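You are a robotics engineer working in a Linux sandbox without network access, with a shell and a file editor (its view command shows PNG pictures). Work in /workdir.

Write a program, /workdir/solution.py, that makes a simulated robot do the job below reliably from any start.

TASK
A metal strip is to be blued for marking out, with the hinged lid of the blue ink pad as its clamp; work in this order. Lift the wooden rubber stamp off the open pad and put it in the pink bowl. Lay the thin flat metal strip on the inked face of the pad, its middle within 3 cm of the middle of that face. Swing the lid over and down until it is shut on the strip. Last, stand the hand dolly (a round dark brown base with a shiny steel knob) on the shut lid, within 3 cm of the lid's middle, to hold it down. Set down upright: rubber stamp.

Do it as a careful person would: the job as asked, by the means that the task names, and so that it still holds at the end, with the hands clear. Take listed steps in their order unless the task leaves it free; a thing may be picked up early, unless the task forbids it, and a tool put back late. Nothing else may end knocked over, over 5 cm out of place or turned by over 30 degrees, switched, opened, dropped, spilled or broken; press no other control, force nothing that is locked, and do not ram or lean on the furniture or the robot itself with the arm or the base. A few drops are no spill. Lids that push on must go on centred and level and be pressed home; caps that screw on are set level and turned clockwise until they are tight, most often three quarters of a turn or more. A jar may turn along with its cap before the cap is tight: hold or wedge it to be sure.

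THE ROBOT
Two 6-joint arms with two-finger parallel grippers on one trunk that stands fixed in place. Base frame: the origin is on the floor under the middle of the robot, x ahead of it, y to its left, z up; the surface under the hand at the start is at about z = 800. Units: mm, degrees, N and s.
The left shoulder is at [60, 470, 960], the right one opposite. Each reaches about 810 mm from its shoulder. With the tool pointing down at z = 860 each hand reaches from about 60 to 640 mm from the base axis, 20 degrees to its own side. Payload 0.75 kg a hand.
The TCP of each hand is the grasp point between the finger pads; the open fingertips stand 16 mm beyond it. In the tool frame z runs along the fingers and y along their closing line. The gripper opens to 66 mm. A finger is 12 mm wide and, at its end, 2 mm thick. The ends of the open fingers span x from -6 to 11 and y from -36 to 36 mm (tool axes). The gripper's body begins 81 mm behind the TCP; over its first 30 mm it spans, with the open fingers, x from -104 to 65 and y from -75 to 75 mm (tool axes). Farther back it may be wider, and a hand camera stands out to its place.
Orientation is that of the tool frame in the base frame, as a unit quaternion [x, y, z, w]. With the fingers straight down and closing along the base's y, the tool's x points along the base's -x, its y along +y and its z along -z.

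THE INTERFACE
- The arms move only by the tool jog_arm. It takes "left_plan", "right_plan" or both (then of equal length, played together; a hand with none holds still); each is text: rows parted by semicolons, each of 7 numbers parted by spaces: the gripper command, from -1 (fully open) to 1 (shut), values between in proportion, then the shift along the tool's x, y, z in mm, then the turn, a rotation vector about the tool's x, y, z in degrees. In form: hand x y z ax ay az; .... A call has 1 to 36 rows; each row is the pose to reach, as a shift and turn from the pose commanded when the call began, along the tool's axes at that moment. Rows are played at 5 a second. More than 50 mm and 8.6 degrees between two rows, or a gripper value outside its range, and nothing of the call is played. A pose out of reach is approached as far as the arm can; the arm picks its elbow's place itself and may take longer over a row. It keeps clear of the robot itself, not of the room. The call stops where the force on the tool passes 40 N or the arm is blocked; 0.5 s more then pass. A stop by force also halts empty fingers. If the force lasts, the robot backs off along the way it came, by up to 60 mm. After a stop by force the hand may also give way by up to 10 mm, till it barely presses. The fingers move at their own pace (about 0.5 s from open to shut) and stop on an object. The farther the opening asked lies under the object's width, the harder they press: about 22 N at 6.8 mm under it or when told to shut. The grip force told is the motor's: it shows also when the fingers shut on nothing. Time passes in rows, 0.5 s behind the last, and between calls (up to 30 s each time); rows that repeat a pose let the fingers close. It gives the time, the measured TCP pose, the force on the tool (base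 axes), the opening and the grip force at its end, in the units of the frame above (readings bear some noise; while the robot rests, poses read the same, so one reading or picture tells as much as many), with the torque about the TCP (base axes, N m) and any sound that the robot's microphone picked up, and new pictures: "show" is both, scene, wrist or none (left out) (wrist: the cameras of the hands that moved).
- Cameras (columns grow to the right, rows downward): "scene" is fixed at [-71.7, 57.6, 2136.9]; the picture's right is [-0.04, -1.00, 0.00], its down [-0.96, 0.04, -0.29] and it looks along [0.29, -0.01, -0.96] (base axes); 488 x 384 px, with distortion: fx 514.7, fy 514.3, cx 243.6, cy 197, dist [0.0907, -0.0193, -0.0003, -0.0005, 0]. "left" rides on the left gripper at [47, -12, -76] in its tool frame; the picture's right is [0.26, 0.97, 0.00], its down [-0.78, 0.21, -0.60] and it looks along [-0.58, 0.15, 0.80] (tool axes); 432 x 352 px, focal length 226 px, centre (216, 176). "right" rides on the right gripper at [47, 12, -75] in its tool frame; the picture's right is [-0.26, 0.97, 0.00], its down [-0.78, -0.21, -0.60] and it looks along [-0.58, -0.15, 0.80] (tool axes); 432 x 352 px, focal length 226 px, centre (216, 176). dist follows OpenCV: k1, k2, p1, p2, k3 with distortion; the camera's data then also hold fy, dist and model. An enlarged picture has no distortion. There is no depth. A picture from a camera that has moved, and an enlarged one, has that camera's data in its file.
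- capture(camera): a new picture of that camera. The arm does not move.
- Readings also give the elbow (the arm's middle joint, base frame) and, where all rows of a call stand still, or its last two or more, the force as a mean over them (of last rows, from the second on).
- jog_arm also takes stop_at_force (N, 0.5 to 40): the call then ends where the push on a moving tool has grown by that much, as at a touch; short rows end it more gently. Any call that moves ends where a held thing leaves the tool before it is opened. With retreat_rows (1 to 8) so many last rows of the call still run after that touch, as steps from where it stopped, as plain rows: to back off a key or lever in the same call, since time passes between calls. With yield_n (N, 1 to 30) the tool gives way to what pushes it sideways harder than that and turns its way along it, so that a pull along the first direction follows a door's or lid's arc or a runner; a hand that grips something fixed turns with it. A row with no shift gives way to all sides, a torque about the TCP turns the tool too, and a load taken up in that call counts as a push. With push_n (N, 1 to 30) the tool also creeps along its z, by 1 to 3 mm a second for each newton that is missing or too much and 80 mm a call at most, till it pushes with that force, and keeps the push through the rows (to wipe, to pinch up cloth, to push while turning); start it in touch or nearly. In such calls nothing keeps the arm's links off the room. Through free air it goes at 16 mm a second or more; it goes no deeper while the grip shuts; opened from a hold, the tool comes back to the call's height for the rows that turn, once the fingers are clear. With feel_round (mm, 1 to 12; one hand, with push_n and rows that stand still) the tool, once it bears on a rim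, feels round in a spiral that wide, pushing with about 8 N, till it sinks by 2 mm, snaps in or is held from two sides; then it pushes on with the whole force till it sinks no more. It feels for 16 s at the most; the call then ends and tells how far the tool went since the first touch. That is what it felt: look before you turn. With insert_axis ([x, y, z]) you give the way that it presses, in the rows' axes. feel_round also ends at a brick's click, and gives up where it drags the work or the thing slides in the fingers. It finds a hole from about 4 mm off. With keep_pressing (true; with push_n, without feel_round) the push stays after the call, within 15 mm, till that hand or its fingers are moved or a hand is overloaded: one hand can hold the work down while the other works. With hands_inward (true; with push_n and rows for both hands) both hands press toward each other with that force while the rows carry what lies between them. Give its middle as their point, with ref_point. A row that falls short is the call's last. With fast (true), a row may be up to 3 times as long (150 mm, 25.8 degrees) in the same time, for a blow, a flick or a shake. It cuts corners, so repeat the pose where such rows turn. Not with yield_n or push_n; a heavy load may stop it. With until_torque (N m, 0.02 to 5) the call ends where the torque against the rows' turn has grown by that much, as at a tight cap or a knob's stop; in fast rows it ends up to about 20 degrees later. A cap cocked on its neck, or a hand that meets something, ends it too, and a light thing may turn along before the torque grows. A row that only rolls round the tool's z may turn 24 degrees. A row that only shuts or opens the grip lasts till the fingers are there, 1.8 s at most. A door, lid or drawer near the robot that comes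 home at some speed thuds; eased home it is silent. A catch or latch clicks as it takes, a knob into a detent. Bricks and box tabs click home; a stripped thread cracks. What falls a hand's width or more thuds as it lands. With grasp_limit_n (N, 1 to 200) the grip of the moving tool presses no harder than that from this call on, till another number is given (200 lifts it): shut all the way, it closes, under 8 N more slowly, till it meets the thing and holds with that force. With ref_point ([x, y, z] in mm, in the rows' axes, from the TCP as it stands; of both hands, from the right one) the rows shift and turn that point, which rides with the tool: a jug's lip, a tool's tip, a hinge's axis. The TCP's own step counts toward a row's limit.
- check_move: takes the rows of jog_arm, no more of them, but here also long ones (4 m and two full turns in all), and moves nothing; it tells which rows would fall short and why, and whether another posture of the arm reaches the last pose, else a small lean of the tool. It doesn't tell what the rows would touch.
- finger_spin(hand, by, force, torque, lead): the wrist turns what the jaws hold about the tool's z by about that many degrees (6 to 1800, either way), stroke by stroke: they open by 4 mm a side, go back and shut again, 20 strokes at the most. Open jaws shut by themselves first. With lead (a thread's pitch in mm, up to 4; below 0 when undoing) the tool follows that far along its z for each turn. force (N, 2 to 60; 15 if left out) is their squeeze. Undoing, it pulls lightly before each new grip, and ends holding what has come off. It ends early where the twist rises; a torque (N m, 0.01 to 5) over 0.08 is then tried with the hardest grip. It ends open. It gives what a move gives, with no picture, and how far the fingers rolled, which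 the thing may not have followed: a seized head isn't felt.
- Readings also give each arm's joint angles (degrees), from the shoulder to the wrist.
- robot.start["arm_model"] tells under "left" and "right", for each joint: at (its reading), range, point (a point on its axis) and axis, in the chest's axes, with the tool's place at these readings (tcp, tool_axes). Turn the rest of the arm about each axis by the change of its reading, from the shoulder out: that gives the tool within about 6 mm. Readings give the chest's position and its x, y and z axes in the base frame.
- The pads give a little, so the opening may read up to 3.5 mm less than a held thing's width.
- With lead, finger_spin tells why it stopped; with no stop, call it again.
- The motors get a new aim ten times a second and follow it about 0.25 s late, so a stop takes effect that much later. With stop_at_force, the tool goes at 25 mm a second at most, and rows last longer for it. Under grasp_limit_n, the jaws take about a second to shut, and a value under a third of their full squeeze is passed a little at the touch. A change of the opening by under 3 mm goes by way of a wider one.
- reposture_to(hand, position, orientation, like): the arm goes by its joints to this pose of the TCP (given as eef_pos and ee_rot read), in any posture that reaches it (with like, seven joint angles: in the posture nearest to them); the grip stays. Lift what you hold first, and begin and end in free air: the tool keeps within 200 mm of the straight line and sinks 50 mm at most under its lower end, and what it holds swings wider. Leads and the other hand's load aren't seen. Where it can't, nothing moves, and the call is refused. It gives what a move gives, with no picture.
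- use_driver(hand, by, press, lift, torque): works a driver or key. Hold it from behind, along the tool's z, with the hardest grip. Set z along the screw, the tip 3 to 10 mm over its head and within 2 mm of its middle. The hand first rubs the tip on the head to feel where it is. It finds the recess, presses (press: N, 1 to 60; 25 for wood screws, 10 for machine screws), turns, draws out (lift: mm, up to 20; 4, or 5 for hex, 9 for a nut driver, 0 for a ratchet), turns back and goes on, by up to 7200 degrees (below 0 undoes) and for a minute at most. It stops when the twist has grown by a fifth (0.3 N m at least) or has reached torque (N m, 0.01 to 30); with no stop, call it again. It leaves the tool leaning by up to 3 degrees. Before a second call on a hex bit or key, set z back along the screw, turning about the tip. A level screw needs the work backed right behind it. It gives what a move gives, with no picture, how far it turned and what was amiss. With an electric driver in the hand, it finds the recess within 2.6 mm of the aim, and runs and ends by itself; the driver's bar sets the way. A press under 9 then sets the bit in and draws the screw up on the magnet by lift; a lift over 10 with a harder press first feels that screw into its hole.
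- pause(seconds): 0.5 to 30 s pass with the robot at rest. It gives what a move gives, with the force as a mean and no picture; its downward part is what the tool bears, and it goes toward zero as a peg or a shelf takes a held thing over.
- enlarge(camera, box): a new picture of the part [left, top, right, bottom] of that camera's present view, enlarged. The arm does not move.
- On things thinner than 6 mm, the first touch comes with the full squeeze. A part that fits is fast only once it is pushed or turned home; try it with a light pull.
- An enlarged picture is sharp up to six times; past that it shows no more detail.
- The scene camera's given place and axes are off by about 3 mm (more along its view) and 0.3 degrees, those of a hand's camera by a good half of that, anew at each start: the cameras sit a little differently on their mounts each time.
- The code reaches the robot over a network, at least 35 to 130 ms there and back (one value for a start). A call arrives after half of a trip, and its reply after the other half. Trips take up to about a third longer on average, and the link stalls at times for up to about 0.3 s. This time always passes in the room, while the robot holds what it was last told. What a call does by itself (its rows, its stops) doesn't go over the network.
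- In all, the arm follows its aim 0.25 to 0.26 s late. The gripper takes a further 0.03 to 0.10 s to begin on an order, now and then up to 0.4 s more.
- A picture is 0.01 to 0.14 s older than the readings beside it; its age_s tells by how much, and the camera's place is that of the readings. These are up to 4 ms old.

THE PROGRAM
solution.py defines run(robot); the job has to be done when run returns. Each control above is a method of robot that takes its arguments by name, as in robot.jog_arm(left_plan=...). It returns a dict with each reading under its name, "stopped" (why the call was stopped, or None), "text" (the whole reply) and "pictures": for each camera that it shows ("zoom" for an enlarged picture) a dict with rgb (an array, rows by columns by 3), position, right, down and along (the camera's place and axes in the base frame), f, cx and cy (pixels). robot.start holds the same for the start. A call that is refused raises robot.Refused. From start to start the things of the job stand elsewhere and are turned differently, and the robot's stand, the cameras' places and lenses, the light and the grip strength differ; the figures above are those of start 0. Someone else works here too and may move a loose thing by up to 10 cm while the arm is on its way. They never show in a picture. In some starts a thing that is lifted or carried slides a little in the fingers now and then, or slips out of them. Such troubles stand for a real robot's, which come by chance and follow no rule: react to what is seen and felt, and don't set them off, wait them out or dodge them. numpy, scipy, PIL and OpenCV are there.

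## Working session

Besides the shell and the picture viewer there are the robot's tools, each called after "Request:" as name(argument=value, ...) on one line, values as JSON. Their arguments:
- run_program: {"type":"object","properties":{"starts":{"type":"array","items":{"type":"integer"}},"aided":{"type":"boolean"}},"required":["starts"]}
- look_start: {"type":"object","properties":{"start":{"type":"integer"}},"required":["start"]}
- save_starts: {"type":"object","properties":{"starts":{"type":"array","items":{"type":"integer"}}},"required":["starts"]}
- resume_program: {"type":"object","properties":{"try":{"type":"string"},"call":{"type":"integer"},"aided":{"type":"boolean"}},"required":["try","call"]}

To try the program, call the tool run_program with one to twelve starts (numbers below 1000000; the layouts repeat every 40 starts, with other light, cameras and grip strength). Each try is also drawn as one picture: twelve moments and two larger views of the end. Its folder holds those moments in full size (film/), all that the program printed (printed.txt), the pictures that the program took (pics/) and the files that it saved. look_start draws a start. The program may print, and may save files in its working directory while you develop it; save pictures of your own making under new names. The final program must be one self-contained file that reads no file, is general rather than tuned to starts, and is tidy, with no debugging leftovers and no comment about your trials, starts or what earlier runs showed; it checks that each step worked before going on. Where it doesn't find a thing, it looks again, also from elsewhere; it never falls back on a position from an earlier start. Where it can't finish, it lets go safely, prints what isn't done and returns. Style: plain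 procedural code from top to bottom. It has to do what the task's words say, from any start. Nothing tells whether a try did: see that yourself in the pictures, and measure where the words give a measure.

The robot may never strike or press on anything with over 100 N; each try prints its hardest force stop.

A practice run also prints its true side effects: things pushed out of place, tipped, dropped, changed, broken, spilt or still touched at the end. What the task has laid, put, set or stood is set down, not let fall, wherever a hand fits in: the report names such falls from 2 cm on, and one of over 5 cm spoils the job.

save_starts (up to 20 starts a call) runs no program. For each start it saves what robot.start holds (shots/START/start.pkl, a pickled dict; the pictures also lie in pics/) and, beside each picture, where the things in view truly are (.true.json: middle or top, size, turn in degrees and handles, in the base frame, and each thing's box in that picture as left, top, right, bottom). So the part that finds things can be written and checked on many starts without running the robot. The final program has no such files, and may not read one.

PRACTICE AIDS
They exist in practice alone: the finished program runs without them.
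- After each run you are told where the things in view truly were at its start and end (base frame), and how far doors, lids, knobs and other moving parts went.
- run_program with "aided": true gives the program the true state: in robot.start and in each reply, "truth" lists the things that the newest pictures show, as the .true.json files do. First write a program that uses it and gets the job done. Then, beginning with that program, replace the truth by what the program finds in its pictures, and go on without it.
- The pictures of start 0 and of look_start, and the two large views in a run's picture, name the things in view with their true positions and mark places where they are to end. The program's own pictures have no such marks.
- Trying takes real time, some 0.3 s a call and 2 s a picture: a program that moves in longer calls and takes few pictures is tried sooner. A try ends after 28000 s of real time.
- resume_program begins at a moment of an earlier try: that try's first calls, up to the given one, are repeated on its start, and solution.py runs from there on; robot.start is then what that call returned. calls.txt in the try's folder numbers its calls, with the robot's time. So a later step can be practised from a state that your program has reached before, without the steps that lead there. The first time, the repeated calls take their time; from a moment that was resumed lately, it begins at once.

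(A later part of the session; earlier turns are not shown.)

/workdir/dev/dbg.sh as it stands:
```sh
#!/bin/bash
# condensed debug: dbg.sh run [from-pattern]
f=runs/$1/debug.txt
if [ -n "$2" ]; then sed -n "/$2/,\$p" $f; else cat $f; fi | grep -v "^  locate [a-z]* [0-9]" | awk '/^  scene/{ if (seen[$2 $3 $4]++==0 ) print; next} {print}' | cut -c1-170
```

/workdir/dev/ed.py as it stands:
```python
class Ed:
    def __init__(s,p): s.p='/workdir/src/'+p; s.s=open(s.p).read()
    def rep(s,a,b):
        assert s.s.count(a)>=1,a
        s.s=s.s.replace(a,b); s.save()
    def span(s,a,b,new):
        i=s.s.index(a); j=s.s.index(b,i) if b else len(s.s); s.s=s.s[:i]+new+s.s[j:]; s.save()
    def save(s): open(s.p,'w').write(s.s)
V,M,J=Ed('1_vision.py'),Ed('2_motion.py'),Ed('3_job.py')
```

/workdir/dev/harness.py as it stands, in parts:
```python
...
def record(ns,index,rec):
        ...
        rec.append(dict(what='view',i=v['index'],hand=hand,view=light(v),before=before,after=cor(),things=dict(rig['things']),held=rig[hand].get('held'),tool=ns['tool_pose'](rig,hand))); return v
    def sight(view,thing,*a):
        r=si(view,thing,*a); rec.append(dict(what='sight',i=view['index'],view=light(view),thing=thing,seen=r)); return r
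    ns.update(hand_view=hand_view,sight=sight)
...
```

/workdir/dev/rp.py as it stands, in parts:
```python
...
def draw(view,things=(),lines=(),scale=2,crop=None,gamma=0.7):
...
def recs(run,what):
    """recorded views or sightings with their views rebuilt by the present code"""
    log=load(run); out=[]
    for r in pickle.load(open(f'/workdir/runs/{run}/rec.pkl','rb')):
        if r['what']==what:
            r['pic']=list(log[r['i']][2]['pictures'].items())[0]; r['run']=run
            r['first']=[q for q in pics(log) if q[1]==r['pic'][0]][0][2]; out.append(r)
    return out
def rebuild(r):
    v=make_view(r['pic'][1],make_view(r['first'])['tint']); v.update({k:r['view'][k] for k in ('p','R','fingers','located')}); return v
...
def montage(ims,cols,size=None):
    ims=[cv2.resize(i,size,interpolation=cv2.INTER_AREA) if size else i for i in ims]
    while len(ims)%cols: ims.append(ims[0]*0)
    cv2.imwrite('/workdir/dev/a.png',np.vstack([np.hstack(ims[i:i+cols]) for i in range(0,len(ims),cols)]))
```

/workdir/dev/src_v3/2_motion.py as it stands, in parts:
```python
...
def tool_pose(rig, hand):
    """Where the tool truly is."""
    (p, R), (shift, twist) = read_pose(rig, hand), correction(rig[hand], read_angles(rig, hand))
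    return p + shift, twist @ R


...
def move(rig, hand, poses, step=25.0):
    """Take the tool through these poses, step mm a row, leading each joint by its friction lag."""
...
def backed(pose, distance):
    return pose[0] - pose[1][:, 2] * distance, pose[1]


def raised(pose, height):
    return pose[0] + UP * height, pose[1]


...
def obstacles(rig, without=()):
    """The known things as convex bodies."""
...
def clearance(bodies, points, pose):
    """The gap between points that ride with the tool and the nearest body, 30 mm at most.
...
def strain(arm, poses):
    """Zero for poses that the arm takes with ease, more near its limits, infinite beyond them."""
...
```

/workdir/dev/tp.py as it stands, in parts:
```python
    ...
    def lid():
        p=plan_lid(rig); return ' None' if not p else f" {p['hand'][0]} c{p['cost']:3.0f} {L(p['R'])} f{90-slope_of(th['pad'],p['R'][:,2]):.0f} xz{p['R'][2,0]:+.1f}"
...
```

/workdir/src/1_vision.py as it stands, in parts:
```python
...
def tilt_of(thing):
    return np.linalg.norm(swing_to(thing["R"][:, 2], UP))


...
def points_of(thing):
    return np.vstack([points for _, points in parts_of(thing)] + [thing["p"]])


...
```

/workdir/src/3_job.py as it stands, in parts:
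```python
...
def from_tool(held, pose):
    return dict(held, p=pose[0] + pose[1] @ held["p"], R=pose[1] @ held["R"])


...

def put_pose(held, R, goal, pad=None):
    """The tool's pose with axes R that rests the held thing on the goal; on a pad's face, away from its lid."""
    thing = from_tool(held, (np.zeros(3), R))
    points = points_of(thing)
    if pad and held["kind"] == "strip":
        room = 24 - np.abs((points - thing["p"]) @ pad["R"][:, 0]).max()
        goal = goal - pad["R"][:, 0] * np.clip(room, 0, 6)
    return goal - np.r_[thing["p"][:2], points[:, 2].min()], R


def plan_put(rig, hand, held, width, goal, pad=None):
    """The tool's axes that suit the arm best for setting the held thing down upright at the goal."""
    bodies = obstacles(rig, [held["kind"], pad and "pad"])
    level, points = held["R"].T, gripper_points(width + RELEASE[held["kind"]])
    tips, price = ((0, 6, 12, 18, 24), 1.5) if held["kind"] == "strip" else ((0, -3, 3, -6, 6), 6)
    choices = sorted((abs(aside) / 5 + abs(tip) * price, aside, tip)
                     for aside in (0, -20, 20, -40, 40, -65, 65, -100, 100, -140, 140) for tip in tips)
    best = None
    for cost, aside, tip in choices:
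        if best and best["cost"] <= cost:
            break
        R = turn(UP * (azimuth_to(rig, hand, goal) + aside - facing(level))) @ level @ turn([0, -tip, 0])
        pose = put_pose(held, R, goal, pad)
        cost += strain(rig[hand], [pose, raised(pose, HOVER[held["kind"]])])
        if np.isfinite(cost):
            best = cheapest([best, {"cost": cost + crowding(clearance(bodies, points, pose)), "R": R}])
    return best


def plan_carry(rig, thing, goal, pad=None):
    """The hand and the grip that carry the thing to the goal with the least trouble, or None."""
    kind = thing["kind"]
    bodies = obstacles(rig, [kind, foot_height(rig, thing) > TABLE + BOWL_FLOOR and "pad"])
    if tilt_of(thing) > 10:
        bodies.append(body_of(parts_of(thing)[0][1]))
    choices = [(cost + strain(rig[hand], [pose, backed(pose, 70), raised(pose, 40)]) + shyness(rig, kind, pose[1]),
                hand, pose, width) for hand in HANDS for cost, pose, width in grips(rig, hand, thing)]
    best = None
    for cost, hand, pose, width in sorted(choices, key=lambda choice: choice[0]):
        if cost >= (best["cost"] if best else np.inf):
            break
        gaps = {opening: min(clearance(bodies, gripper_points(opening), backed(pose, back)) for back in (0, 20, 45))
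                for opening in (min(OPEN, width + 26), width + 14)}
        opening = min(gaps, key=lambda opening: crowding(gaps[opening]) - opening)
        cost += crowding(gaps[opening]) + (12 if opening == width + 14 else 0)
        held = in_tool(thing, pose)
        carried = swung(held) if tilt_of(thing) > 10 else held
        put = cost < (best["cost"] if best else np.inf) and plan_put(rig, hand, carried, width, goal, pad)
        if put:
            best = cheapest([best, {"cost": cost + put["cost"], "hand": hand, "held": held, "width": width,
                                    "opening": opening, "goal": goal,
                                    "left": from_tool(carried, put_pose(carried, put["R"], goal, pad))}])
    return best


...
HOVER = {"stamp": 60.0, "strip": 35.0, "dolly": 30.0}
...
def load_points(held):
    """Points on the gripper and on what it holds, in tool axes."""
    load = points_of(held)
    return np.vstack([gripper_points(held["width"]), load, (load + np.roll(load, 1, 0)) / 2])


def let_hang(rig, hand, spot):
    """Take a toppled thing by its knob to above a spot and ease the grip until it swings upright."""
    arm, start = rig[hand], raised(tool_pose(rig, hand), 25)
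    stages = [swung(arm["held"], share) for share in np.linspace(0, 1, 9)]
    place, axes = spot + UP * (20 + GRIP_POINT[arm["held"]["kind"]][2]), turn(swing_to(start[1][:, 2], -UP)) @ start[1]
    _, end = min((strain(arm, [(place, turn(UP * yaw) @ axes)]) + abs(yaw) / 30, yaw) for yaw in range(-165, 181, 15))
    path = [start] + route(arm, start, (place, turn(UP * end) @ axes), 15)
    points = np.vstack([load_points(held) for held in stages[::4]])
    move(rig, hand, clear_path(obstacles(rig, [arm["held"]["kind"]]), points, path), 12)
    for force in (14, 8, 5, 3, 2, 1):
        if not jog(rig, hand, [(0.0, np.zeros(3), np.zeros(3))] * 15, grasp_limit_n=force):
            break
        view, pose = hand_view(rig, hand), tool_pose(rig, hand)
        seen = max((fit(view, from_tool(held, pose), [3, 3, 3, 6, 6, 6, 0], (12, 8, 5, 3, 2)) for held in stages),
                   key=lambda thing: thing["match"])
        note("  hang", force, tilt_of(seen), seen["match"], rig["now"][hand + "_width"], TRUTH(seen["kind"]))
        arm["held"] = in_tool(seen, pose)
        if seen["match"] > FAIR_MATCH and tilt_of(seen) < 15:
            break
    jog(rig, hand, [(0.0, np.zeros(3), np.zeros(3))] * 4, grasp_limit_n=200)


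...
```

Request:
run_program(starts=[82,106,114,85,105,115,84,89])

```text
start 82: the program ran to its end; ended at 110 s after 86 calls; force stops 0; side effects: none; picture: runs/024_start82/film.png
truly, at the start (base frame, mm): rubber stamp middle [561.0, -50.0, 851.0], turned -90.0 degrees; pink bowl top [699.0, -232.0, 804.0], turned 154.0 degrees; aluminium offcut middle [582.0, 106.0, 801.0], turned -90.0 degrees; ink pad middle [571.0, -50.0, 806.0], turned -90.0 degrees; ink pad lid middle [632.0, -50.0, 841.0], turned to 120.6 degrees (shut 0.0, open 170.0); hand dolly middle [353.0, -182.0, 831.0], turned -114.0 degrees; pink bowl middle [699.0, -232.0, 828.0], turned 154.0 degrees
truly, at the end (base frame, mm): rubber stamp middle [698.0, -233.0, 842.0], turned -111.0 degrees; pink bowl top [700.0, -232.0, 804.0], turned 154.0 degrees; aluminium offcut middle [567.0, -48.0, 814.0], turned -46.0 degrees; ink pad middle [573.0, -48.0, 806.0], turned -90.0 degrees; ink pad lid middle [634.0, -48.0, 840.0], turned to 120.8 degrees (shut 0.0, open 170.0); hand dolly middle [353.0, -182.0, 831.0], turned -114.0 degrees; pink bowl middle [700.0, -232.0, 828.0], turned 154.0 degrees; wood chip middle [721.0, 120.0, 802.0], turned -90.0 degrees; small tin lid middle [917.0, -186.0, 815.0], turned 3.0 degrees
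truly, parts that move: ink pad lid turns from 0 (shut) to 170 (open) degrees: 120.6 at the start, 120.6 to 120.8 on the way, 120.8 at the end
Traceback (most recent call last):
  File "all.py", line 1302, in face_lid
    seen = approach(rig, hand, start) and sight(hand_view(rig, hand), pad, any_lid=True)
                                          ~~~~~^^^^^^^^^^^^^^^^^^^^^^^^^^^^^^^^^^^^^^^^^
TypeError: record.<locals>.sight() got an unexpected keyword argument 'any_lid'

start 106: the program ran to its end; ended at 110 s after 88 calls; force stops 0; side effects: none; picture: runs/024_start106/film.png
truly, at the start (base frame, mm): rubber stamp middle [560.0, -50.0, 851.0], turned -90.0 degrees; pink bowl top [704.0, -230.0, 804.0], turned 177.0 degrees; aluminium offcut middle [650.0, 178.0, 801.0], turned -90.0 degrees; ink pad middle [570.0, -50.0, 806.0], turned -90.0 degrees; ink pad lid middle [631.0, -50.0, 841.0], turned to 120.6 degrees (shut 0.0, open 170.0); hand dolly middle [433.0, -293.0, 831.0], turned -139.0 degrees; pink bowl middle [704.0, -230.0, 828.0], turned 177.0 degrees
truly, at the end (base frame, mm): rubber stamp middle [704.0, -229.0, 842.0], turned -114.0 degrees; aluminium offcut middle [562.0, -48.0, 814.0], turned -46.0 degrees; ink pad middle [568.0, -50.0, 806.0], turned -90.0 degrees; ink pad lid middle [630.0, -50.0, 840.0], turned to 122.0 degrees (shut 0.0, open 170.0); hand dolly middle [433.0, -293.0, 831.0], turned -139.0 degrees; pink bowl middle [705.0, -230.0, 828.0], turned 177.0 degrees; wood chip middle [720.0, 120.0, 802.0], turned -90.0 degrees; small tin lid middle [915.0, -188.0, 825.0], turned -4.0 degrees; small tin lid middle [917.0, -186.0, 815.0], turned 4.0 degrees; small tin lid middle [915.0, -184.0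, 805.0], turned -4.0 degrees
truly, parts that move: ink pad lid turns from 0 (shut) to 170 (open) degrees: 120.6 at the start, 120.6 to 122 on the way, 122 at the end
Traceback (most recent call last):
  File "all.py", line 1302, in face_lid
    seen = approach(rig, hand, start) and sight(hand_view(rig, hand), pad, any_lid=True)
                                          ~~~~~^^^^^^^^^^^^^^^^^^^^^^^^^^^^^^^^^^^^^^^^^
TypeError: record.<locals>.sight() got an unexpected keyword argument 'any_lid'

start 114: the program ran to its end; ended at 87 s after 69 calls; force stops 0; side effects: none; picture: runs/024_start114/film.png
truly, at the start (base frame, mm): rubber stamp middle [493.0, -50.0, 851.0], turned -90.0 degrees; pink bowl top [670.0, -187.0, 804.0], turned 6.0 degrees; aluminium offcut middle [568.0, 21.0, 801.0], turned -90.0 degrees; ink pad middle [503.0, -50.0, 806.0], turned -90.0 degrees; ink pad lid middle [564.0, -50.0, 841.0], turned to 120.6 degrees (shut 0.0, open 170.0); hand dolly middle [312.0, -236.0, 831.0], turned -142.0 degrees; pink bowl middle [670.0, -187.0, 828.0], turned 6.0 degrees
truly, at the end (base frame, mm): rubber stamp middle [673.0, -188.0, 842.0], turned -110.0 degrees; aluminium offcut middle [492.0, -48.0, 814.0], turned -31.0 degrees; ink pad middle [499.0, -51.0, 806.0], turned -88.0 degrees; ink pad lid middle [552.0, -48.0, 846.0], turned to 106.3 degrees (shut 0.0, open 170.0); hand dolly middle [312.0, -236.0, 831.0], turned -142.0 degrees; pink bowl middle [671.0, -187.0, 828.0], turned 6.0 degrees; wood chip middle [653.0, 120.0, 802.0], turned -90.0 degrees; small tin lid middle [915.0, -188.0, 825.0], turned -4.0 degrees; small tin lid middle [917.0, -186.0, 815.0], turned 4.0 degrees; small tin lid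 middle [915.0, -184.0, 805.0], turned -4.0 degrees
truly, parts that move: ink pad lid turns from 0 (shut) to 170 (open) degrees: 120.6 at the start, 105.8 to 120.7 on the way, 106.3 at the end
Traceback (most recent call last):
  File "all.py", line 1302, in face_lid
    seen = approach(rig, hand, start) and sight(hand_view(rig, hand), pad, any_lid=True)
                                          ~~~~~^^^^^^^^^^^^^^^^^^^^^^^^^^^^^^^^^^^^^^^^^
TypeError: record.<locals>.sight() got an unexpected keyword argument 'any_lid'

start 85: the program ran to its end; ended at 139 s after 97 calls; force stops 0; side effects: none; picture: runs/024_start85/film.png
truly, at the start (base frame, mm): rubber stamp middle [490.0, 161.0, 851.0], turned -90.0 degrees; pink bowl top [614.0, -70.0, 804.0], turned 0.0 degrees; aluminium offcut middle [580.0, 303.0, 801.0], turned -90.0 degrees; ink pad middle [500.0, 161.0, 806.0], turned -90.0 degrees; ink pad lid middle [561.0, 161.0, 841.0], turned to 120.6 degrees (shut 0.0, open 170.0); hand dolly middle [380.0, -41.0, 831.0], turned 87.0 degrees; wood chip middle [650.0, 331.0, 802.0], turned -90.0 degrees; pink bowl middle [614.0, -70.0, 828.0], turned 0.0 degrees
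truly, at the end (base frame, mm): rubber stamp middle [613.0, -67.0, 842.0], turned -123.0 degrees; pink bowl top [615.0, -70.0, 804.0], turned 0.0 degrees; aluminium offcut middle [500.0, 161.0, 814.0], turned -34.0 degrees; ink pad middle [500.0, 160.0, 806.0], turned -89.0 degrees; ink pad lid middle [561.0, 161.0, 840.0], turned to 121.4 degrees (shut 0.0, open 170.0); hand dolly middle [380.0, -41.0, 831.0], turned 87.0 degrees; wood chip middle [650.0, 331.0, 802.0], turned -90.0 degrees; pink bowl middle [615.0, -70.0, 828.0], turned 0.0 degrees
truly, parts that move: ink pad lid turns from 0 (shut) to 170 (open) degrees: 120.6 at the start, 120.6 to 121.4 on the way, 121.4 at the end
Traceback (most recent call last):
  File "all.py", line 1302, in face_lid
    seen = approach(rig, hand, start) and sight(hand_view(rig, hand), pad, any_lid=True)
                                          ~~~~~^^^^^^^^^^^^^^^^^^^^^^^^^^^^^^^^^^^^^^^^^
TypeError: record.<locals>.sight() got an unexpected keyword argument 'any_lid'

start 105: the program ran to its end; ended at 95 s after 74 calls; force stops 0; side effects: none; picture: runs/024_start105/film.png
truly, at the start (base frame, mm): rubber stamp middle [337.0, 100.0, 851.0], turned -90.0 degrees; pink bowl top [516.0, -59.0, 804.0], turned 17.0 degrees; aluminium offcut middle [309.0, 302.0, 801.0], turned -90.0 degrees; ink pad middle [347.0, 100.0, 806.0], turned -90.0 degrees; ink pad lid middle [408.0, 100.0, 841.0], turned to 120.6 degrees (shut 0.0, open 170.0); hand dolly middle [312.0, -77.0, 831.0], turned -52.0 degrees; wood chip middle [497.0, 270.0, 802.0], turned -90.0 degrees; pink bowl middle [516.0, -59.0, 828.0], turned 17.0 degrees
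truly, at the end (base frame, mm): rubber stamp middle [515.0, -58.0, 842.0], turned -109.0 degrees; pink bowl top [517.0, -59.0, 804.0], turned 17.0 degrees; aluminium offcut middle [343.0, 100.0, 814.0], turned -52.0 degrees; ink pad middle [347.0, 99.0, 806.0], turned -90.0 degrees; ink pad lid middle [408.0, 99.0, 840.0], turned to 121.0 degrees (shut 0.0, open 170.0); hand dolly middle [312.0, -77.0, 831.0], turned -52.0 degrees; pink bowl middle [517.0, -59.0, 828.0], turned 17.0 degrees; wood chip middle [497.0, 270.0, 802.0], turned -90.0 degrees
truly, parts that move: ink pad lid turns from 0 (shut) to 170 (open) degrees: 120.6 at the start, 120.6 to 121 on the way, 121 at the end
Traceback (most recent call last):
  File "all.py", line 1302, in face_lid
    seen = approach(rig, hand, start) and sight(hand_view(rig, hand), pad, any_lid=True)
                                          ~~~~~^^^^^^^^^^^^^^^^^^^^^^^^^^^^^^^^^^^^^^^^^
TypeError: record.<locals>.sight() got an unexpected keyword argument 'any_lid'

start 115: the program ran to its end; ended at 89 s after 69 calls; force stops 0; side effects: none; picture: runs/024_start115/film.png
truly, at the start (base frame, mm): rubber stamp middle [530.0, 50.0, 851.0], turned -90.0 degrees; pink bowl top [656.0, -150.0, 804.0], turned -132.0 degrees; aluminium offcut middle [623.0, 212.0, 801.0], turned -90.0 degrees; ink pad middle [540.0, 50.0, 806.0], turned -90.0 degrees; ink pad lid middle [601.0, 50.0, 841.0], turned to 120.6 degrees (shut 0.0, open 170.0); hand dolly middle [443.0, -151.0, 831.0], turned -119.0 degrees; pink bowl middle [656.0, -150.0, 828.0], turned -132.0 degrees
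truly, at the end (base frame, mm): rubber stamp middle [658.0, -149.0, 842.0], turned -109.0 degrees; aluminium offcut middle [539.0, 53.0, 814.0], turned -42.0 degrees; ink pad middle [540.0, 53.0, 806.0], turned -90.0 degrees; ink pad lid middle [602.0, 53.0, 840.0], turned to 121.7 degrees (shut 0.0, open 170.0); hand dolly middle [443.0, -151.0, 831.0], turned -119.0 degrees; wood chip middle [690.0, 220.0, 802.0], turned -90.0 degrees; pink bowl middle [657.0, -149.0, 828.0], turned -132.0 degrees; small tin lid middle [865.0, -88.0, 825.0], turned -4.0 degrees; small tin lid middle [867.0, -86.0, 815.0], turned 4.0 degrees; small tin lid middle [865.0, -84.0, 805.0], turned -4.0 degrees; large loaf tin set middle [645.0, -500.0, 855.0], turned -90.0 degrees
truly, parts that move: ink pad lid turns from 0 (shut) to 170 (open) degrees: 120.6 at the start, 120.6 to 121.7 on the way, 121.7 at the end
Traceback (most recent call last):
  File "all.py", line 1302, in face_lid
    seen = approach(rig, hand, start) and sight(hand_view(rig, hand), pad, any_lid=True)
                                          ~~~~~^^^^^^^^^^^^^^^^^^^^^^^^^^^^^^^^^^^^^^^^^
TypeError: record.<locals>.sight() got an unexpected keyword argument 'any_lid'

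start 84: the program ran to its end; ended at 114 s after 85 calls; force stops 0; side effects: none; picture: runs/024_start84/film.png
truly, at the start (base frame, mm): rubber stamp middle [512.0, 50.0, 851.0], turned -90.0 degrees; pink bowl top [707.0, -167.0, 804.0], turned 111.0 degrees; aluminium offcut middle [444.0, 232.0, 801.0], turned -90.0 degrees; ink pad middle [522.0, 50.0, 806.0], turned -90.0 degrees; ink pad lid middle [583.0, 50.0, 841.0], turned to 120.6 degrees (shut 0.0, open 170.0); hand dolly middle [392.0, -214.0, 831.0], turned -29.0 degrees
truly, at the end (base frame, mm): rubber stamp middle [710.0, -167.0, 842.0], turned -115.0 degrees; pink bowl top [708.0, -167.0, 804.0], turned 111.0 degrees; aluminium offcut middle [525.0, 50.0, 814.0], turned 138.0 degrees; ink pad middle [523.0, 51.0, 806.0], turned -90.0 degrees; ink pad lid middle [585.0, 51.0, 840.0], turned to 121.0 degrees (shut 0.0, open 170.0); hand dolly middle [392.0, -214.0, 831.0], turned -29.0 degrees; wood chip middle [672.0, 220.0, 802.0], turned -90.0 degrees; pink bowl middle [708.0, -167.0, 828.0], turned 111.0 degrees; small tin lid middle [915.0, -88.0, 825.0], turned -4.0 degrees; small tin lid middle [917.0, -86.0, 815.0], turned 3.0 degrees; small tin lid middle [915.0, -84.0, 805.0], turned -4.0 degrees
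truly, parts that move: ink pad lid turns from 0 (shut) to 170 (open) degrees: 120.6 at the start, 120.6 to 121 on the way, 121 at the end
Traceback (most recent call last):
  File "all.py", line 1302, in face_lid
    seen = approach(rig, hand, start) and sight(hand_view(rig, hand), pad, any_lid=True)
                                          ~~~~~^^^^^^^^^^^^^^^^^^^^^^^^^^^^^^^^^^^^^^^^^
TypeError: record.<locals>.sight() got an unexpected keyword argument 'any_lid'

start 89: the program ran to its end; ended at 87 s after 70 calls; force stops 0; side effects: none; picture: runs/024_start89/film.png
truly, at the start (base frame, mm): rubber stamp middle [490.0, 11.0, 851.0], turned -90.0 degrees; pink bowl top [638.0, -132.0, 804.0], turned -87.0 degrees; aluminium offcut middle [569.0, 126.0, 801.0], turned -90.0 degrees; ink pad middle [500.0, 11.0, 806.0], turned -90.0 degrees; ink pad lid middle [561.0, 11.0, 841.0], turned to 120.6 degrees (shut 0.0, open 170.0); hand dolly middle [352.0, -96.0, 831.0], turned -5.0 degrees; pink bowl middle [638.0, -132.0, 828.0], turned -87.0 degrees
truly, at the end (base frame, mm): rubber stamp middle [640.0, -130.0, 842.0], turned -108.0 degrees; aluminium offcut middle [493.0, 13.0, 814.0], turned -48.0 degrees; ink pad middle [498.0, 16.0, 806.0], turned -90.0 degrees; ink pad lid middle [560.0, 16.0, 840.0], turned to 122.4 degrees (shut 0.0, open 170.0); hand dolly middle [352.0, -96.0, 831.0], turned -5.0 degrees; wood chip middle [650.0, 181.0, 802.0], turned -90.0 degrees; pink bowl middle [639.0, -132.0, 828.0], turned -87.0 degrees
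truly, parts that move: ink pad lid turns from 0 (shut) to 170 (open) degrees: 120.6 at the start, 120.6 to 122.4 on the way, 122.4 at the end
Traceback (most recent call last):
  File "all.py", line 1302, in face_lid
    seen = approach(rig, hand, start) and sight(hand_view(rig, hand), pad, any_lid=True)
                                          ~~~~~^^^^^^^^^^^^^^^^^^^^^^^^^^^^^^^^^^^^^^^^^
TypeError: record.<locals>.sight() got an unexpected keyword argument 'any_lid'
```

```bash
cd /workdir; sed -i 's/def sight(view,thing,\*a):/def sight(view,thing,*a,**k):/; s/r=si(view,thing,\*a);/r=si(view,thing,*a,**k);/' dev/harness.py; dev/dbg.sh 024_start114 "STEP strip" | head -24; dev/dbg.sh 024_start85 | head -40; cat > /tmp/v6.py <<'EOF'
exec(open('dev/rp.py').read())
R=[r for r in recs('024_start114','view') if r['i']>30][:6]
print([r['i'] for r in R])
montage([draw(rebuild(r),[t for k,t in r['things'].items() if k in('pad','strip')],scale=1) for r in R],3)
EOF
python3 /tmp/v6.py
```

```text
STEP strip 1 clock 40.7
pick strip left 67.1 z [  0.3 -74.3 -66.9] 16.0 42.0 [501.5 -48.6 813. ]
  sight strip [ 0.2 -3.6 -0.2] [ 0.  -0.  -0.7] 0.99
  sight strip [ 0.5 -5.  -1.2] [ 0.  -0.   0.1] 0.98
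  locate left None [0. 0. 0.] [-6.4 -4.9 -3.6] [ 1.9 -2.7 -2.6]
  sight strip [ 0.5 -0.7 -0.1] [ 0.  -0.  -0.1] 0.98
  miss [ 0.7 -0.6  0.5]
  width 15.0 30.2
  hold [ 5.2  0.5 26.8] [-0.5  1.7 -0.1] 0.95 15.0
  hold [ 5.7  0.7 25.5] [-0.3 -0.1  0.2] 0.95 14.7
  sight pad [-2.2 -0.3 -1.1] [-0.   0.   1.6] 0.93 120.22 107.63
  touch True [-1.  -2.5  0.4] tilt 0.5
  scene pad [497.4 -50.  800. ] 2.5 105.99 1.0
  scene bowl [ 669.4 -184.2  800. ] -0.0 0.0 0.99
  scene stamp [ 670.6 -187.   804. ] 159.7 0.0 0.99
  scene strip [490.5 -47.9 813. ] 58.2 0.0 1.0
  scene dolly [ 311.4 -234.3  800. ] -0.0 0.0 0.95
STEP lid 1 clock 79.5
lid hook_path right 8.23 z [ 38.3  13.8 -91.4] x [  9.  -99.  -11.2] 67.0 
Traceback (most recent call last):
  File "/workdir/dev/harness.py", line 51, in go
    ns['run'](spy)
    ~~~~~~~~~^^^^^
  File "all.py", line 1379, in run
  scene pad [504.8 159.2 800. ] 0.2 119.84 0.88
STEP stamp 1 clock 6.0
pick stamp left 50.0 z [   0.   -0. -100.] 28.0 54.0 [400.  80. 800.]
  sight stamp [-0.3 -0.1  0.1] [ 0.  -0.  -0.2] 0.99
  sight stamp [0.1 0.2 0.2] [ 0.  -0.   2.4] 0.93
  miss [ 1.9 -0.2  0.6]
  width 26.6 21.1
  hold [1.7 1.8 0. ] [0.9 0.4 3.4] 0.74 26.6
  hold [ 1.5  1.1 -0.1] [-2.4 -2.9 -0.5] 0.77 26.6
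  touch True [ 2.3 -2.2  2.1] tilt 0.8
  scene pad [505.1 160.  800. ] -0.0 120.24 0.88
  scene stamp [399.2  77.9 800. ] -14.7 0.0 0.98
  scene strip [585.3 301.8 800. ] -0.0 0.0 0.99
  scene dolly [384.6 -43.5 800. ] 0.0 0.0 1.0
STEP stamp 2 clock 48.9
pick stamp right 40.0 z [ 33.8  54.7 -76.6] 28.0 54.0 [617.6 -70.7 804. ]
  sight stamp [-1.1 -0.9  0.7] [-0.   0.   0.1] 0.84
  sight stamp [ 0.1  0.5 -1. ] [-0.   0.   0.7] 0.85
  miss [-0.1  0.1 -0.6]
  width 27.4 20.6
  hold [2.4 0.9 4.4] [ 3.2 -1.6 -0.9] 0.81 27.4
  hold [2.9 0.5 5.1] [ 0.7 -5.4 -2.6] 0.7 27.4
  sight bowl [ 1.2 -2.1  0.4] [ 0.  0. -0.] 0.77
  touch True [ 1.8  3.1 -2.3] tilt 1.1
  scene bowl [618.1 -70.3 800. ] 0.0 0.0 0.82
  scene stamp [622.1 -72.2 804. ] 146.7 0.0 0.8
STEP strip 1 clock 88.5
pick strip left 0.2 z [   0.   -0. -100.] 16.0 42.0 [505.1 160.  813. ]
  sight strip [-0.5  0.   0.6] [-0.   0.   0.1] 1.0
  sight strip [ 0.1 -0.3 -0.5] [ 0.   0.  -0.1] 1.0
  miss [-1.  -0.8 -1.4]
  width 15.1 22.0
  hold [ 2.   1.2 15.6] [0.1 0.7 0.1] 0.91 15.1
  hold [ 1.8  1.4 13.3] [-0.6  0.7 -0.5] 0.96 15.1
  sight pad [ 0.2 -0.4 -0.8] [-0.  -0.  -0.3] 0.94 120.3 124.6
  touch True [-0.6 -0.7  3.3] tilt 0.7
[35, 37, 40, 42, 49, 51]
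```

View /workdir/dev/a.png

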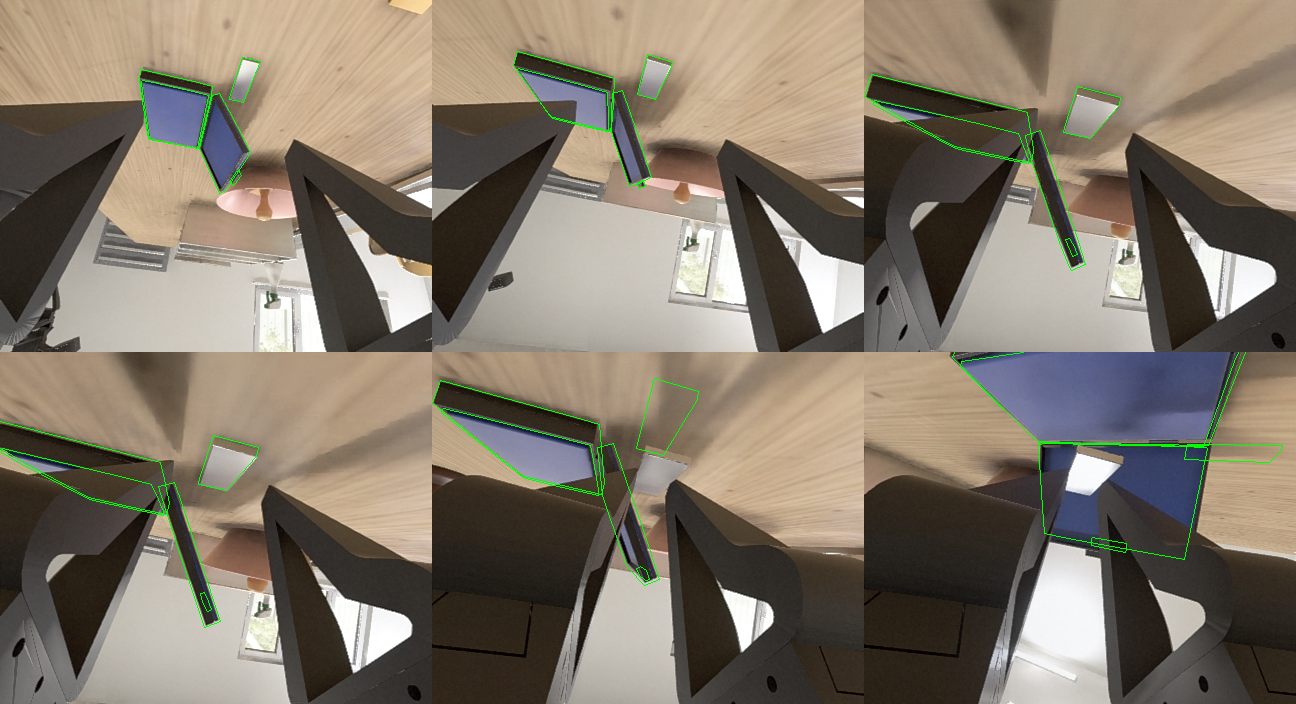

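```bash
cd /workdir; cat > /tmp/e8.py <<'EOF'
exec(open('/workdir/dev/ed.py').read())
J.rep('''def let_hang(rig, hand, spot):''','''def lift_off(rig, hand):
    """Raise the held thing a little and draw it back from under whatever overhangs it."""
    pose, held = raised(tool_pose(rig, hand), 10), rig[hand]["held"]
    bodies, points = obstacles(rig, [held["kind"], "pad"]), load_points(held)
    end = max((backed(pose, back) for back in (10, 25, 40, 55)),
              key=lambda end: min(14, *(clearance(bodies, points, raised(end, rise)) for rise in range(0, 100, 10))))
    move(rig, hand, [pose, end], 8)


def let_hang(rig, hand, spot):''')
J.rep('''        if tilt_of(thing) > 10:
            let_hang(rig, hand, plan["goal"])
        else:
            move(rig, hand, [raised(tool_pose(rig, hand), 20)], 8)
''','''        lift_off(rig, hand)
        if tilt_of(thing) > 10:
            let_hang(rig, hand, plan["goal"])
''')
J.rep('arm, start = rig[hand], raised(tool_pose(rig, hand), 25)','arm, start = rig[hand], tool_pose(rig, hand)')
EOF
python3 /tmp/e8.py; grep -n "capture\|enlarge" runs/024_start114/calls.txt | sed -n 6,12p
```

```text
10:10 14.0 s capture
14:14 18.5 s capture
17:17 21.9 s capture
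19:19 27.0 s capture
30:30 40.7 s capture
31:31 41.1 s enlarge
32:32 41.4 s enlarge
```

Request:
resume_program(try="024_start114", call=33)

```text
start 114: the program ran to its end; ended at 210 s after 134 calls; force stops 0; side effects: none; picture: runs/025_start114/film.png
truly, at the start (base frame, mm): rubber stamp middle [493.0, -50.0, 851.0], turned -90.0 degrees; pink bowl top [670.0, -187.0, 804.0], turned 6.0 degrees; aluminium offcut middle [568.0, 21.0, 801.0], turned -90.0 degrees; ink pad middle [503.0, -50.0, 806.0], turned -90.0 degrees; ink pad lid middle [564.0, -50.0, 841.0], turned to 120.6 degrees (shut 0.0, open 170.0); hand dolly middle [312.0, -236.0, 831.0], turned -142.0 degrees; pink bowl middle [670.0, -187.0, 828.0], turned 6.0 degrees
truly, at the end (base frame, mm): rubber stamp middle [673.0, -188.0, 842.0], turned -110.0 degrees; aluminium offcut middle [494.0, -60.0, 814.0], turned -50.0 degrees; ink pad middle [497.0, -59.0, 806.0], turned -88.0 degrees; ink pad lid middle [496.0, -59.0, 817.0], turned to 0.6 degrees (shut 0.0, open 170.0); hand dolly middle [498.0, -57.0, 850.0], turned -142.0 degrees
truly, parts that move: ink pad lid turns from 0 (shut) to 170 (open) degrees: 120.6 at the start, 0.2 to 121.2 on the way, 0.6 at the end
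```

```bash
cd /workdir; dev/dbg.sh 025_start114 "STEP strip" | grep -v "scene [bsd][oto][wal]" | head -50
```

```text
STEP strip 1 clock 42.1
pick strip left 67.3 z [  0.2 -74.3 -66.9] 16.0 42.0 [501.5 -48.6 813. ]
  sight strip [ 0.3 -3.8 -0.2] [ 0.   0.  -0.6] 0.99
  sight strip [ 0.3 -4.5 -1. ] [ 0. -0.  0.] 0.98
  locate left None [0. 0. 0.] [-6.8 -5.1 -4. ] [ 2.  -2.7 -2.7]
  sight strip [ 0.8 -1.6  1.5] [ 0.  -0.   0.2] 0.98
  miss [ 0.4 -1.1  0.8]
  width 15.0 30.0
  hold [ 3.1  0.9 28.6] [-2.   1.6  0.9] 0.95 15.0
  hold [ 3.5  1.1 27.7] [ 0.5  0.6 -0.7] 0.95 15.0
  sight pad [-0.2 -0.8 -1.3] [ 0.  -0.  -0.4] 0.85 120.21 120.38
  touch True [-0.5 -2.1  0. ] tilt 0.4
  scene pad [502.1 -46.9 800. ] -0.5 120.32 0.99
  scene strip [492.2 -49.8 813. ] 59.5 0.0 1.0
STEP strip 2 clock 86.7
pick strip left 34.9 z [ 45.7 -26.9 -84.8] 16.0 42.0 [502.1 -46.9 813. ]
  sight strip [ 0.7 -0.4  0.3] [ 0.  0. -0.] 1.0
  sight strip [ 2.7 -2.8 -1.9] [0.  0.  0.4] 0.99
  sight strip [ 0.2  0.1 -0.2] [ 0.   0.  -0.1] 0.99
  miss [ 0.6  0.2 -0. ]
  width 14.8 30.4
  hold [ 8.7  0.6 19.7] [-0.5  1.4  0.3] 0.94 14.8
  hold [ 8.1  0.1 19.7] [ 0.   0.1 -0.4] 0.93 14.8
  sight pad [ -4.2 -11.9  -1.7] [ 0.  -0.   1.4] 0.88 120.32 123.36
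  touch True [ 1.  -2.8  7.8] tilt 0.5
  scene pad [497.8 -58.  800. ] 0.9 120.71 1.0
  scene strip [494.4 -58.9 813. ] 39.7 0.0 1.0
STEP lid 1 clock 120.2
lid hook_path right 15.6 z [  9.9  52.1 -84.8] x [  7.9 -85.4 -51.5] 82.8 
  sight pad [-0.4 -1.  -0.8] [-0.  0. -1.] 0.77 120.71 120.63
  sight pad [-0.1  2.6 -1.3] [-0.   0.   1.4] 0.93 120.63 122.39
  end True False [ 1.  -1.5 -0.8] 
  scene pad [497.9 -57.9 800. ] 1.2 83.0 0.98
  scene strip [494.1 -58.8 813. ] 39.5 0.0 0.99
STEP lid 2 clock 144.8
lid push_path right 19.5 z [ 18.1  43.3 -88.3] x [-97.7  -2.  -21. ] 77.9 
  sight pad [-0.2  0.1 -1. ] [-0.   0.  -0.3] 0.78 83.0 85.64
  sight pad [ 0.2 -0.7 -2.3] [-0.  0. -0.] 0.91 85.64 86.25
  end True True [1.9 1.  3. ] 
  sight pad [-1.3 -0.4 -1.6] [-0.   0.   0.7] 0.94 0.0 1.94
  scene pad [494.3 -58.5 800. ] 1.6 0.0 0.99
STEP dolly 1 clock 176.9
pick dolly right 12.0 z [ 15.2  14.2 -97.8] 36.0 62.0 [494.3 -58.5 819. ]
  sight dolly [ 0.3  0.2 -0.8] [ 0. -0. -0.] 0.93
  sight dolly [ 0.2 -0.  -1.1] [ 0. -0.  0.] 0.81
  miss [ 0.5  1.2 -0.9]
  width 33.4 32.6
  hold [1.4 0.9 3.7] [-0.5 -1.  -1.1] 0.88 33.4
  hold [1.7 1.  3. ] [ 0.2 -0.5 -0.5] 0.91 33.4
  sight pad [ 1.9  0.6 -0.7] [ 0.   0.  -1.4] 0.82 0.0 0.0
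```

```bash
cd /workdir; cat > /tmp/e9.py <<'EOF'
exec(open('/workdir/dev/ed.py').read())
J.span('def put_pose(held, R, goal, pad=None):','def plan_put(','''def spare_room(held, R, pad):
    """How much nearer to a pad's front edge a strip, held with the tool's axes at R, could safely lie."""
    if not pad or held["kind"] != "strip":
        return 0.0
    return 20 - np.abs(points_of(dict(held, p=np.zeros(3))) @ R.T @ pad["R"][:, 0]).max()


def put_pose(held, R, goal, pad=None):
    """The tool's pose with axes R that rests the held thing on the goal; on a pad's face, away from its lid."""
    thing, room = from_tool(held, (np.zeros(3), R)), spare_room(held, R, pad)
    if room > 0:
        goal = goal - pad["R"][:, 0] * min(room, 5)
    return goal - np.r_[thing["p"][:2], points_of(thing)[:, 2].min()], R


''')
J.rep('''        cost += strain(rig[hand], [pose, raised(pose, HOVER[held["kind"]])])
''','''        cost += strain(rig[hand], [pose, raised(pose, HOVER[held["kind"]])]) + 2.5 * max(0.0, -spare_room(held, R, pad))
''')
EOF
python3 /tmp/e9.py; cat dev/tp.py | head -40
```

```text
exec(open('dev/rp.py').read())
import time
L=lambda R:int(round(np.degrees(np.arccos(np.clip(-R[2,2],-1,1)))))
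LIDONLY=sys.argv[1]=='lid'
for s in map(int,sys.argv[1+LIDONLY:]):
    S=pickle.load(open(f'shots/{s}/start.pkl','rb')); T={t['name']:t.get('centre',t.get('top')) for t in json.load(open(f'shots/{s}/pics/000_scene.true.json'))['things']}
    rig=make_rig(types.SimpleNamespace(start=S)); t0=time.time(); rig['wide']=make_view(S['pictures']['scene']); th=rig['things']
    for k,n,z in (('pad','ink pad',800),('stamp','rubber stamp',813),('strip','aluminium offcut',800),('dolly','hand dolly',800),('bowl','pink bowl',800)):
        th[k]=make_thing(k,[*T[n][:2],z],lid=120.6*(k=='pad'))
    o=f'{s:2d}'
    def carry(k):
        b=th[BASE[k]]; g=goal_on(b,k); p=plan_carry(rig,th[k],g,b); o=f' {k} '
        sh=lambda p:'None' if not p else f"{p['hand'][0]} c{p['cost']:3.0f} {L(holding_pose(th[k],p['held'])[1]):2d}/{p['opening']:.0f}"+(' long' if p['width']==50 else '')
        o+=sh(p)
        if not p or p['cost']>80:
            p=plan_relay(rig,th[k],g,b); o+=' RELAY '+sh(p)+str(p and p['goal'])
        th[k]['p']=g; return o
    def lid():
        p=plan_lid(rig); return ' None' if not p else f" {p['hand'][0]} c{p['cost']:3.0f} {L(p['R'])} f{90-slope_of(th['pad'],p['R'][:,2]):.0f} xz{p['R'][2,0]:+.1f}"
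    if LIDONLY:
        th.pop('stamp'); th.pop('strip'); o+=lid(); th['pad']['lid']=87; o+=' |'+lid(); th['pad']['lid']=170; o+=' |'+lid(); print(o,f'{time.time()-t0:.1f}s'); continue
    o+=carry('stamp')+' |'+carry('strip')+' | lid'+lid(); th['pad']['lid']=87; o+=lid(); th['pad']['lid']=0
    o+=' |'+carry('dolly')
    print(o,f'{time.time()-t0:.1f}s')
```

Request:
run_program(starts=[122,146,98,86,145,91,118,88])

```text
start 122: the program ran to its end; ended at 177 s after 126 calls; force stops 0; side effects: none; picture: runs/026_start122/film.png
truly, at the start (base frame, mm): rubber stamp middle [561.0, -50.0, 851.0], turned -90.0 degrees; pink bowl top [699.0, -232.0, 804.0], turned 154.0 degrees; aluminium offcut middle [582.0, 106.0, 801.0], turned -90.0 degrees; ink pad middle [571.0, -50.0, 806.0], turned -90.0 degrees; ink pad lid middle [632.0, -50.0, 841.0], turned to 120.6 degrees (shut 0.0, open 170.0); hand dolly middle [353.0, -182.0, 831.0], turned -114.0 degrees; pink bowl middle [699.0, -232.0, 828.0], turned 154.0 degrees
truly, at the end (base frame, mm): rubber stamp middle [700.0, -231.0, 842.0], turned -112.0 degrees; pink bowl top [700.0, -232.0, 804.0], turned 154.0 degrees; aluminium offcut middle [567.0, -49.0, 814.0], turned -46.0 degrees; ink pad middle [570.0, -50.0, 806.0], turned -90.0 degrees; ink pad lid middle [570.0, -50.0, 817.0], turned to 0.6 degrees (shut 0.0, open 170.0); hand dolly middle [568.0, -47.0, 850.0], turned -119.0 degrees
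truly, parts that move: ink pad lid turns from 0 (shut) to 170 (open) degrees: 120.6 at the start, 0.4 to 121.1 on the way, 0.6 at the end

start 146: the program ran to its end; ended at 214 s after 156 calls; force stops 0; side effects: none; picture: runs/026_start146/film.png
truly, at the start (base frame, mm): rubber stamp middle [560.0, -50.0, 851.0], turned -90.0 degrees; pink bowl top [704.0, -230.0, 804.0], turned 177.0 degrees; aluminium offcut middle [650.0, 178.0, 801.0], turned -90.0 degrees; ink pad middle [570.0, -50.0, 806.0], turned -90.0 degrees; ink pad lid middle [631.0, -50.0, 841.0], turned to 120.6 degrees (shut 0.0, open 170.0); hand dolly middle [433.0, -293.0, 831.0], turned -139.0 degrees; pink bowl middle [704.0, -230.0, 828.0], turned 177.0 degrees
truly, at the end (base frame, mm): rubber stamp middle [703.0, -228.0, 842.0], turned -110.0 degrees; aluminium offcut middle [565.0, -52.0, 814.0], turned -118.0 degrees; ink pad middle [569.0, -51.0, 806.0], turned -90.0 degrees; ink pad lid middle [568.0, -51.0, 816.0], turned to 0.5 degrees (shut 0.0, open 170.0); hand dolly middle [563.0, -53.0, 850.0], turned -126.0 degrees
truly, parts that move: ink pad lid turns from 0 (shut) to 170 (open) degrees: 120.6 at the start, 0.3 to 121.1 on the way, 0.5 at the end

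start 98: the program ran to its end; ended at 175 s after 134 calls; force stops 0; side effects: none; picture: runs/026_start98/film.png
truly, at the start (base frame, mm): rubber stamp middle [548.0, 50.0, 851.0], turned -90.0 degrees; pink bowl top [644.0, -189.0, 804.0], turned 10.0 degrees; aluminium offcut middle [490.0, 71.0, 801.0], turned -90.0 degrees; ink pad middle [558.0, 50.0, 806.0], turned -90.0 degrees; ink pad lid middle [619.0, 50.0, 841.0], turned to 120.6 degrees (shut 0.0, open 170.0); hand dolly middle [363.0, -1.0, 831.0], turned -176.0 degrees
truly, at the end (base frame, mm): rubber stamp middle [643.0, -190.0, 842.0], turned -133.0 degrees; ink pad middle [554.0, 49.0, 806.0], turned -89.0 degrees; ink pad lid middle [553.0, 49.0, 817.0], turned to 0.6 degrees (shut 0.0, open 170.0); hand dolly middle [555.0, 47.0, 850.0], turned -160.0 degrees
truly, parts that move: ink pad lid turns from 0 (shut) to 170 (open) degrees: 120.6 at the start, 0.2 to 124.1 on the way, 0.6 at the end

start 86: the program ran to its end; ended at 212 s after 170 calls; force stops 0; side effects: none; picture: runs/026_start86/film.png
truly, at the start (base frame, mm): rubber stamp middle [624.0, 150.0, 851.0], turned -90.0 degrees; pink bowl top [595.0, -77.0, 804.0], turned -78.0 degrees; aluminium offcut middle [623.0, 285.0, 801.0], turned -90.0 degrees; ink pad middle [634.0, 150.0, 806.0], turned -90.0 degrees; ink pad lid middle [695.0, 150.0, 841.0], turned to 120.6 degrees (shut 0.0, open 170.0); hand dolly middle [478.0, 138.0, 831.0], turned 27.0 degrees; pink bowl middle [595.0, -77.0, 828.0], turned -78.0 degrees
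truly, at the end (base frame, mm): rubber stamp middle [593.0, -76.0, 842.0], turned -147.0 degrees; ink pad middle [620.0, 151.0, 806.0], turned -92.0 degrees; ink pad lid middle [619.0, 151.0, 817.0], turned to 0.7 degrees (shut 0.0, open 170.0); hand dolly middle [618.0, 151.0, 850.0], turned 36.0 degrees
truly, parts that move: ink pad lid turns from 0 (shut) to 170 (open) degrees: 120.6 at the start, 0.3 to 128.3 on the way, 0.7 at the end

start 145: the program ran to its end; ended at 175 s after 131 calls; force stops 1, the hardest at 40 N; side effects: none; picture: runs/026_start145/film.png
truly, at the start (base frame, mm): rubber stamp middle [337.0, 100.0, 851.0], turned -90.0 degrees; pink bowl top [516.0, -59.0, 804.0], turned 17.0 degrees; aluminium offcut middle [309.0, 302.0, 801.0], turned -90.0 degrees; ink pad middle [347.0, 100.0, 806.0], turned -90.0 degrees; ink pad lid middle [408.0, 100.0, 841.0], turned to 120.6 degrees (shut 0.0, open 170.0); hand dolly middle [312.0, -77.0, 831.0], turned -52.0 degrees; pink bowl middle [516.0, -59.0, 828.0], turned 17.0 degrees; wood chip middle [497.0, 270.0, 802.0], turned -90.0 degrees
truly, at the end (base frame, mm): rubber stamp middle [514.0, -58.0, 842.0], turned -110.0 degrees; ink pad middle [350.0, 100.0, 806.0], turned -90.0 degrees; ink pad lid middle [350.0, 100.0, 817.0], turned to 0.6 degrees (shut 0.0, open 170.0); hand dolly middle [354.0, 100.0, 850.0], turned -39.0 degrees; wood chip middle [497.0, 270.0, 802.0], turned -90.0 degrees
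truly, parts that move: ink pad lid turns from 0 (shut) to 170 (open) degrees: 120.6 at the start, 0.2 to 122.2 on the way, 0.6 at the end

start 91: the program ran to its end; ended at 174 s after 130 calls; force stops 0; side effects: none; picture: runs/026_start91/film.png
truly, at the start (base frame, mm): rubber stamp middle [501.0, 50.0, 851.0], turned -90.0 degrees; pink bowl top [658.0, -169.0, 804.0], turned -116.0 degrees; aluminium offcut middle [594.0, 184.0, 801.0], turned -90.0 degrees; ink pad middle [511.0, 50.0, 806.0], turned -90.0 degrees; ink pad lid middle [572.0, 50.0, 841.0], turned to 120.6 degrees (shut 0.0, open 170.0); hand dolly middle [377.0, -184.0, 831.0], turned 25.0 degrees; pink bowl middle [658.0, -169.0, 828.0], turned -116.0 degrees
truly, at the end (base frame, mm): rubber stamp middle [658.0, -168.0, 842.0], turned -110.0 degrees; pink bowl top [659.0, -169.0, 804.0], turned -116.0 degrees; ink pad middle [508.0, 51.0, 806.0], turned -90.0 degrees; ink pad lid middle [507.0, 51.0, 816.0], turned to 0.6 degrees (shut 0.0, open 170.0); hand dolly middle [504.0, 53.0, 850.0], turned 13.0 degrees
truly, parts that move: ink pad lid turns from 0 (shut) to 170 (open) degrees: 120.6 at the start, 0.3 to 122.7 on the way, 0.6 at the end

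start 118: the program ran to its end; ended at 221 s after 159 calls; force stops 0; side effects: none; picture: runs/026_start118/film.png
truly, at the start (base frame, mm): rubber stamp middle [550.0, 50.0, 851.0], turned -90.0 degrees; pink bowl top [701.0, -159.0, 804.0], turned -157.0 degrees; aluminium offcut middle [492.0, 117.0, 801.0], turned -90.0 degrees; ink pad middle [560.0, 50.0, 806.0], turned -90.0 degrees; ink pad lid middle [621.0, 50.0, 841.0], turned to 120.6 degrees (shut 0.0, open 170.0); hand dolly middle [405.0, -159.0, 831.0], turned -49.0 degrees
truly, at the end (base frame, mm): rubber stamp middle [704.0, -157.0, 842.0], turned -109.0 degrees; pink bowl top [703.0, -157.0, 804.0], turned -158.0 degrees; ink pad middle [554.0, 50.0, 806.0], turned -90.0 degrees; ink pad lid middle [553.0, 50.0, 817.0], turned to 0.6 degrees (shut 0.0, open 170.0); hand dolly middle [553.0, 53.0, 850.0], turned -48.0 degrees
truly, parts that move: ink pad lid turns from 0 (shut) to 170 (open) degrees: 120.6 at the start, 0.3 to 125.7 on the way, 0.6 at the end

start 88: the program ran to its end; ended at 166 s after 123 calls; force stops 0; side effects: none; picture: runs/026_start88/film.png
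truly, at the start (base frame, mm): rubber stamp middle [355.0, 50.0, 851.0], turned -90.0 degrees; pink bowl top [567.0, -172.0, 804.0], turned 17.0 degrees; aluminium offcut middle [275.0, 100.0, 801.0], turned -90.0 degrees; ink pad middle [365.0, 50.0, 806.0], turned -90.0 degrees; ink pad lid middle [426.0, 50.0, 841.0], turned to 120.6 degrees (shut 0.0, open 170.0); hand dolly middle [271.0, 35.0, 831.0], turned 21.0 degrees; wood chip middle [515.0, 220.0, 802.0], turned -90.0 degrees; pink bowl middle [567.0, -172.0, 828.0], turned 17.0 degrees
truly, at the end (base frame, mm): rubber stamp middle [567.0, -170.0, 842.0], turned -120.0 degrees; pink bowl top [568.0, -172.0, 804.0], turned 18.0 degrees; ink pad lid middle [366.0, 51.0, 817.0], turned to 0.7 degrees (shut 0.0, open 170.0); hand dolly middle [369.0, 50.0, 850.0], turned 30.0 degrees; wood chip middle [515.0, 220.0, 802.0], turned -90.0 degrees
truly, parts that move: ink pad lid turns from 0 (shut) to 170 (open) degrees: 120.6 at the start, 0.3 to 121.6 on the way, 0.7 at the end
```

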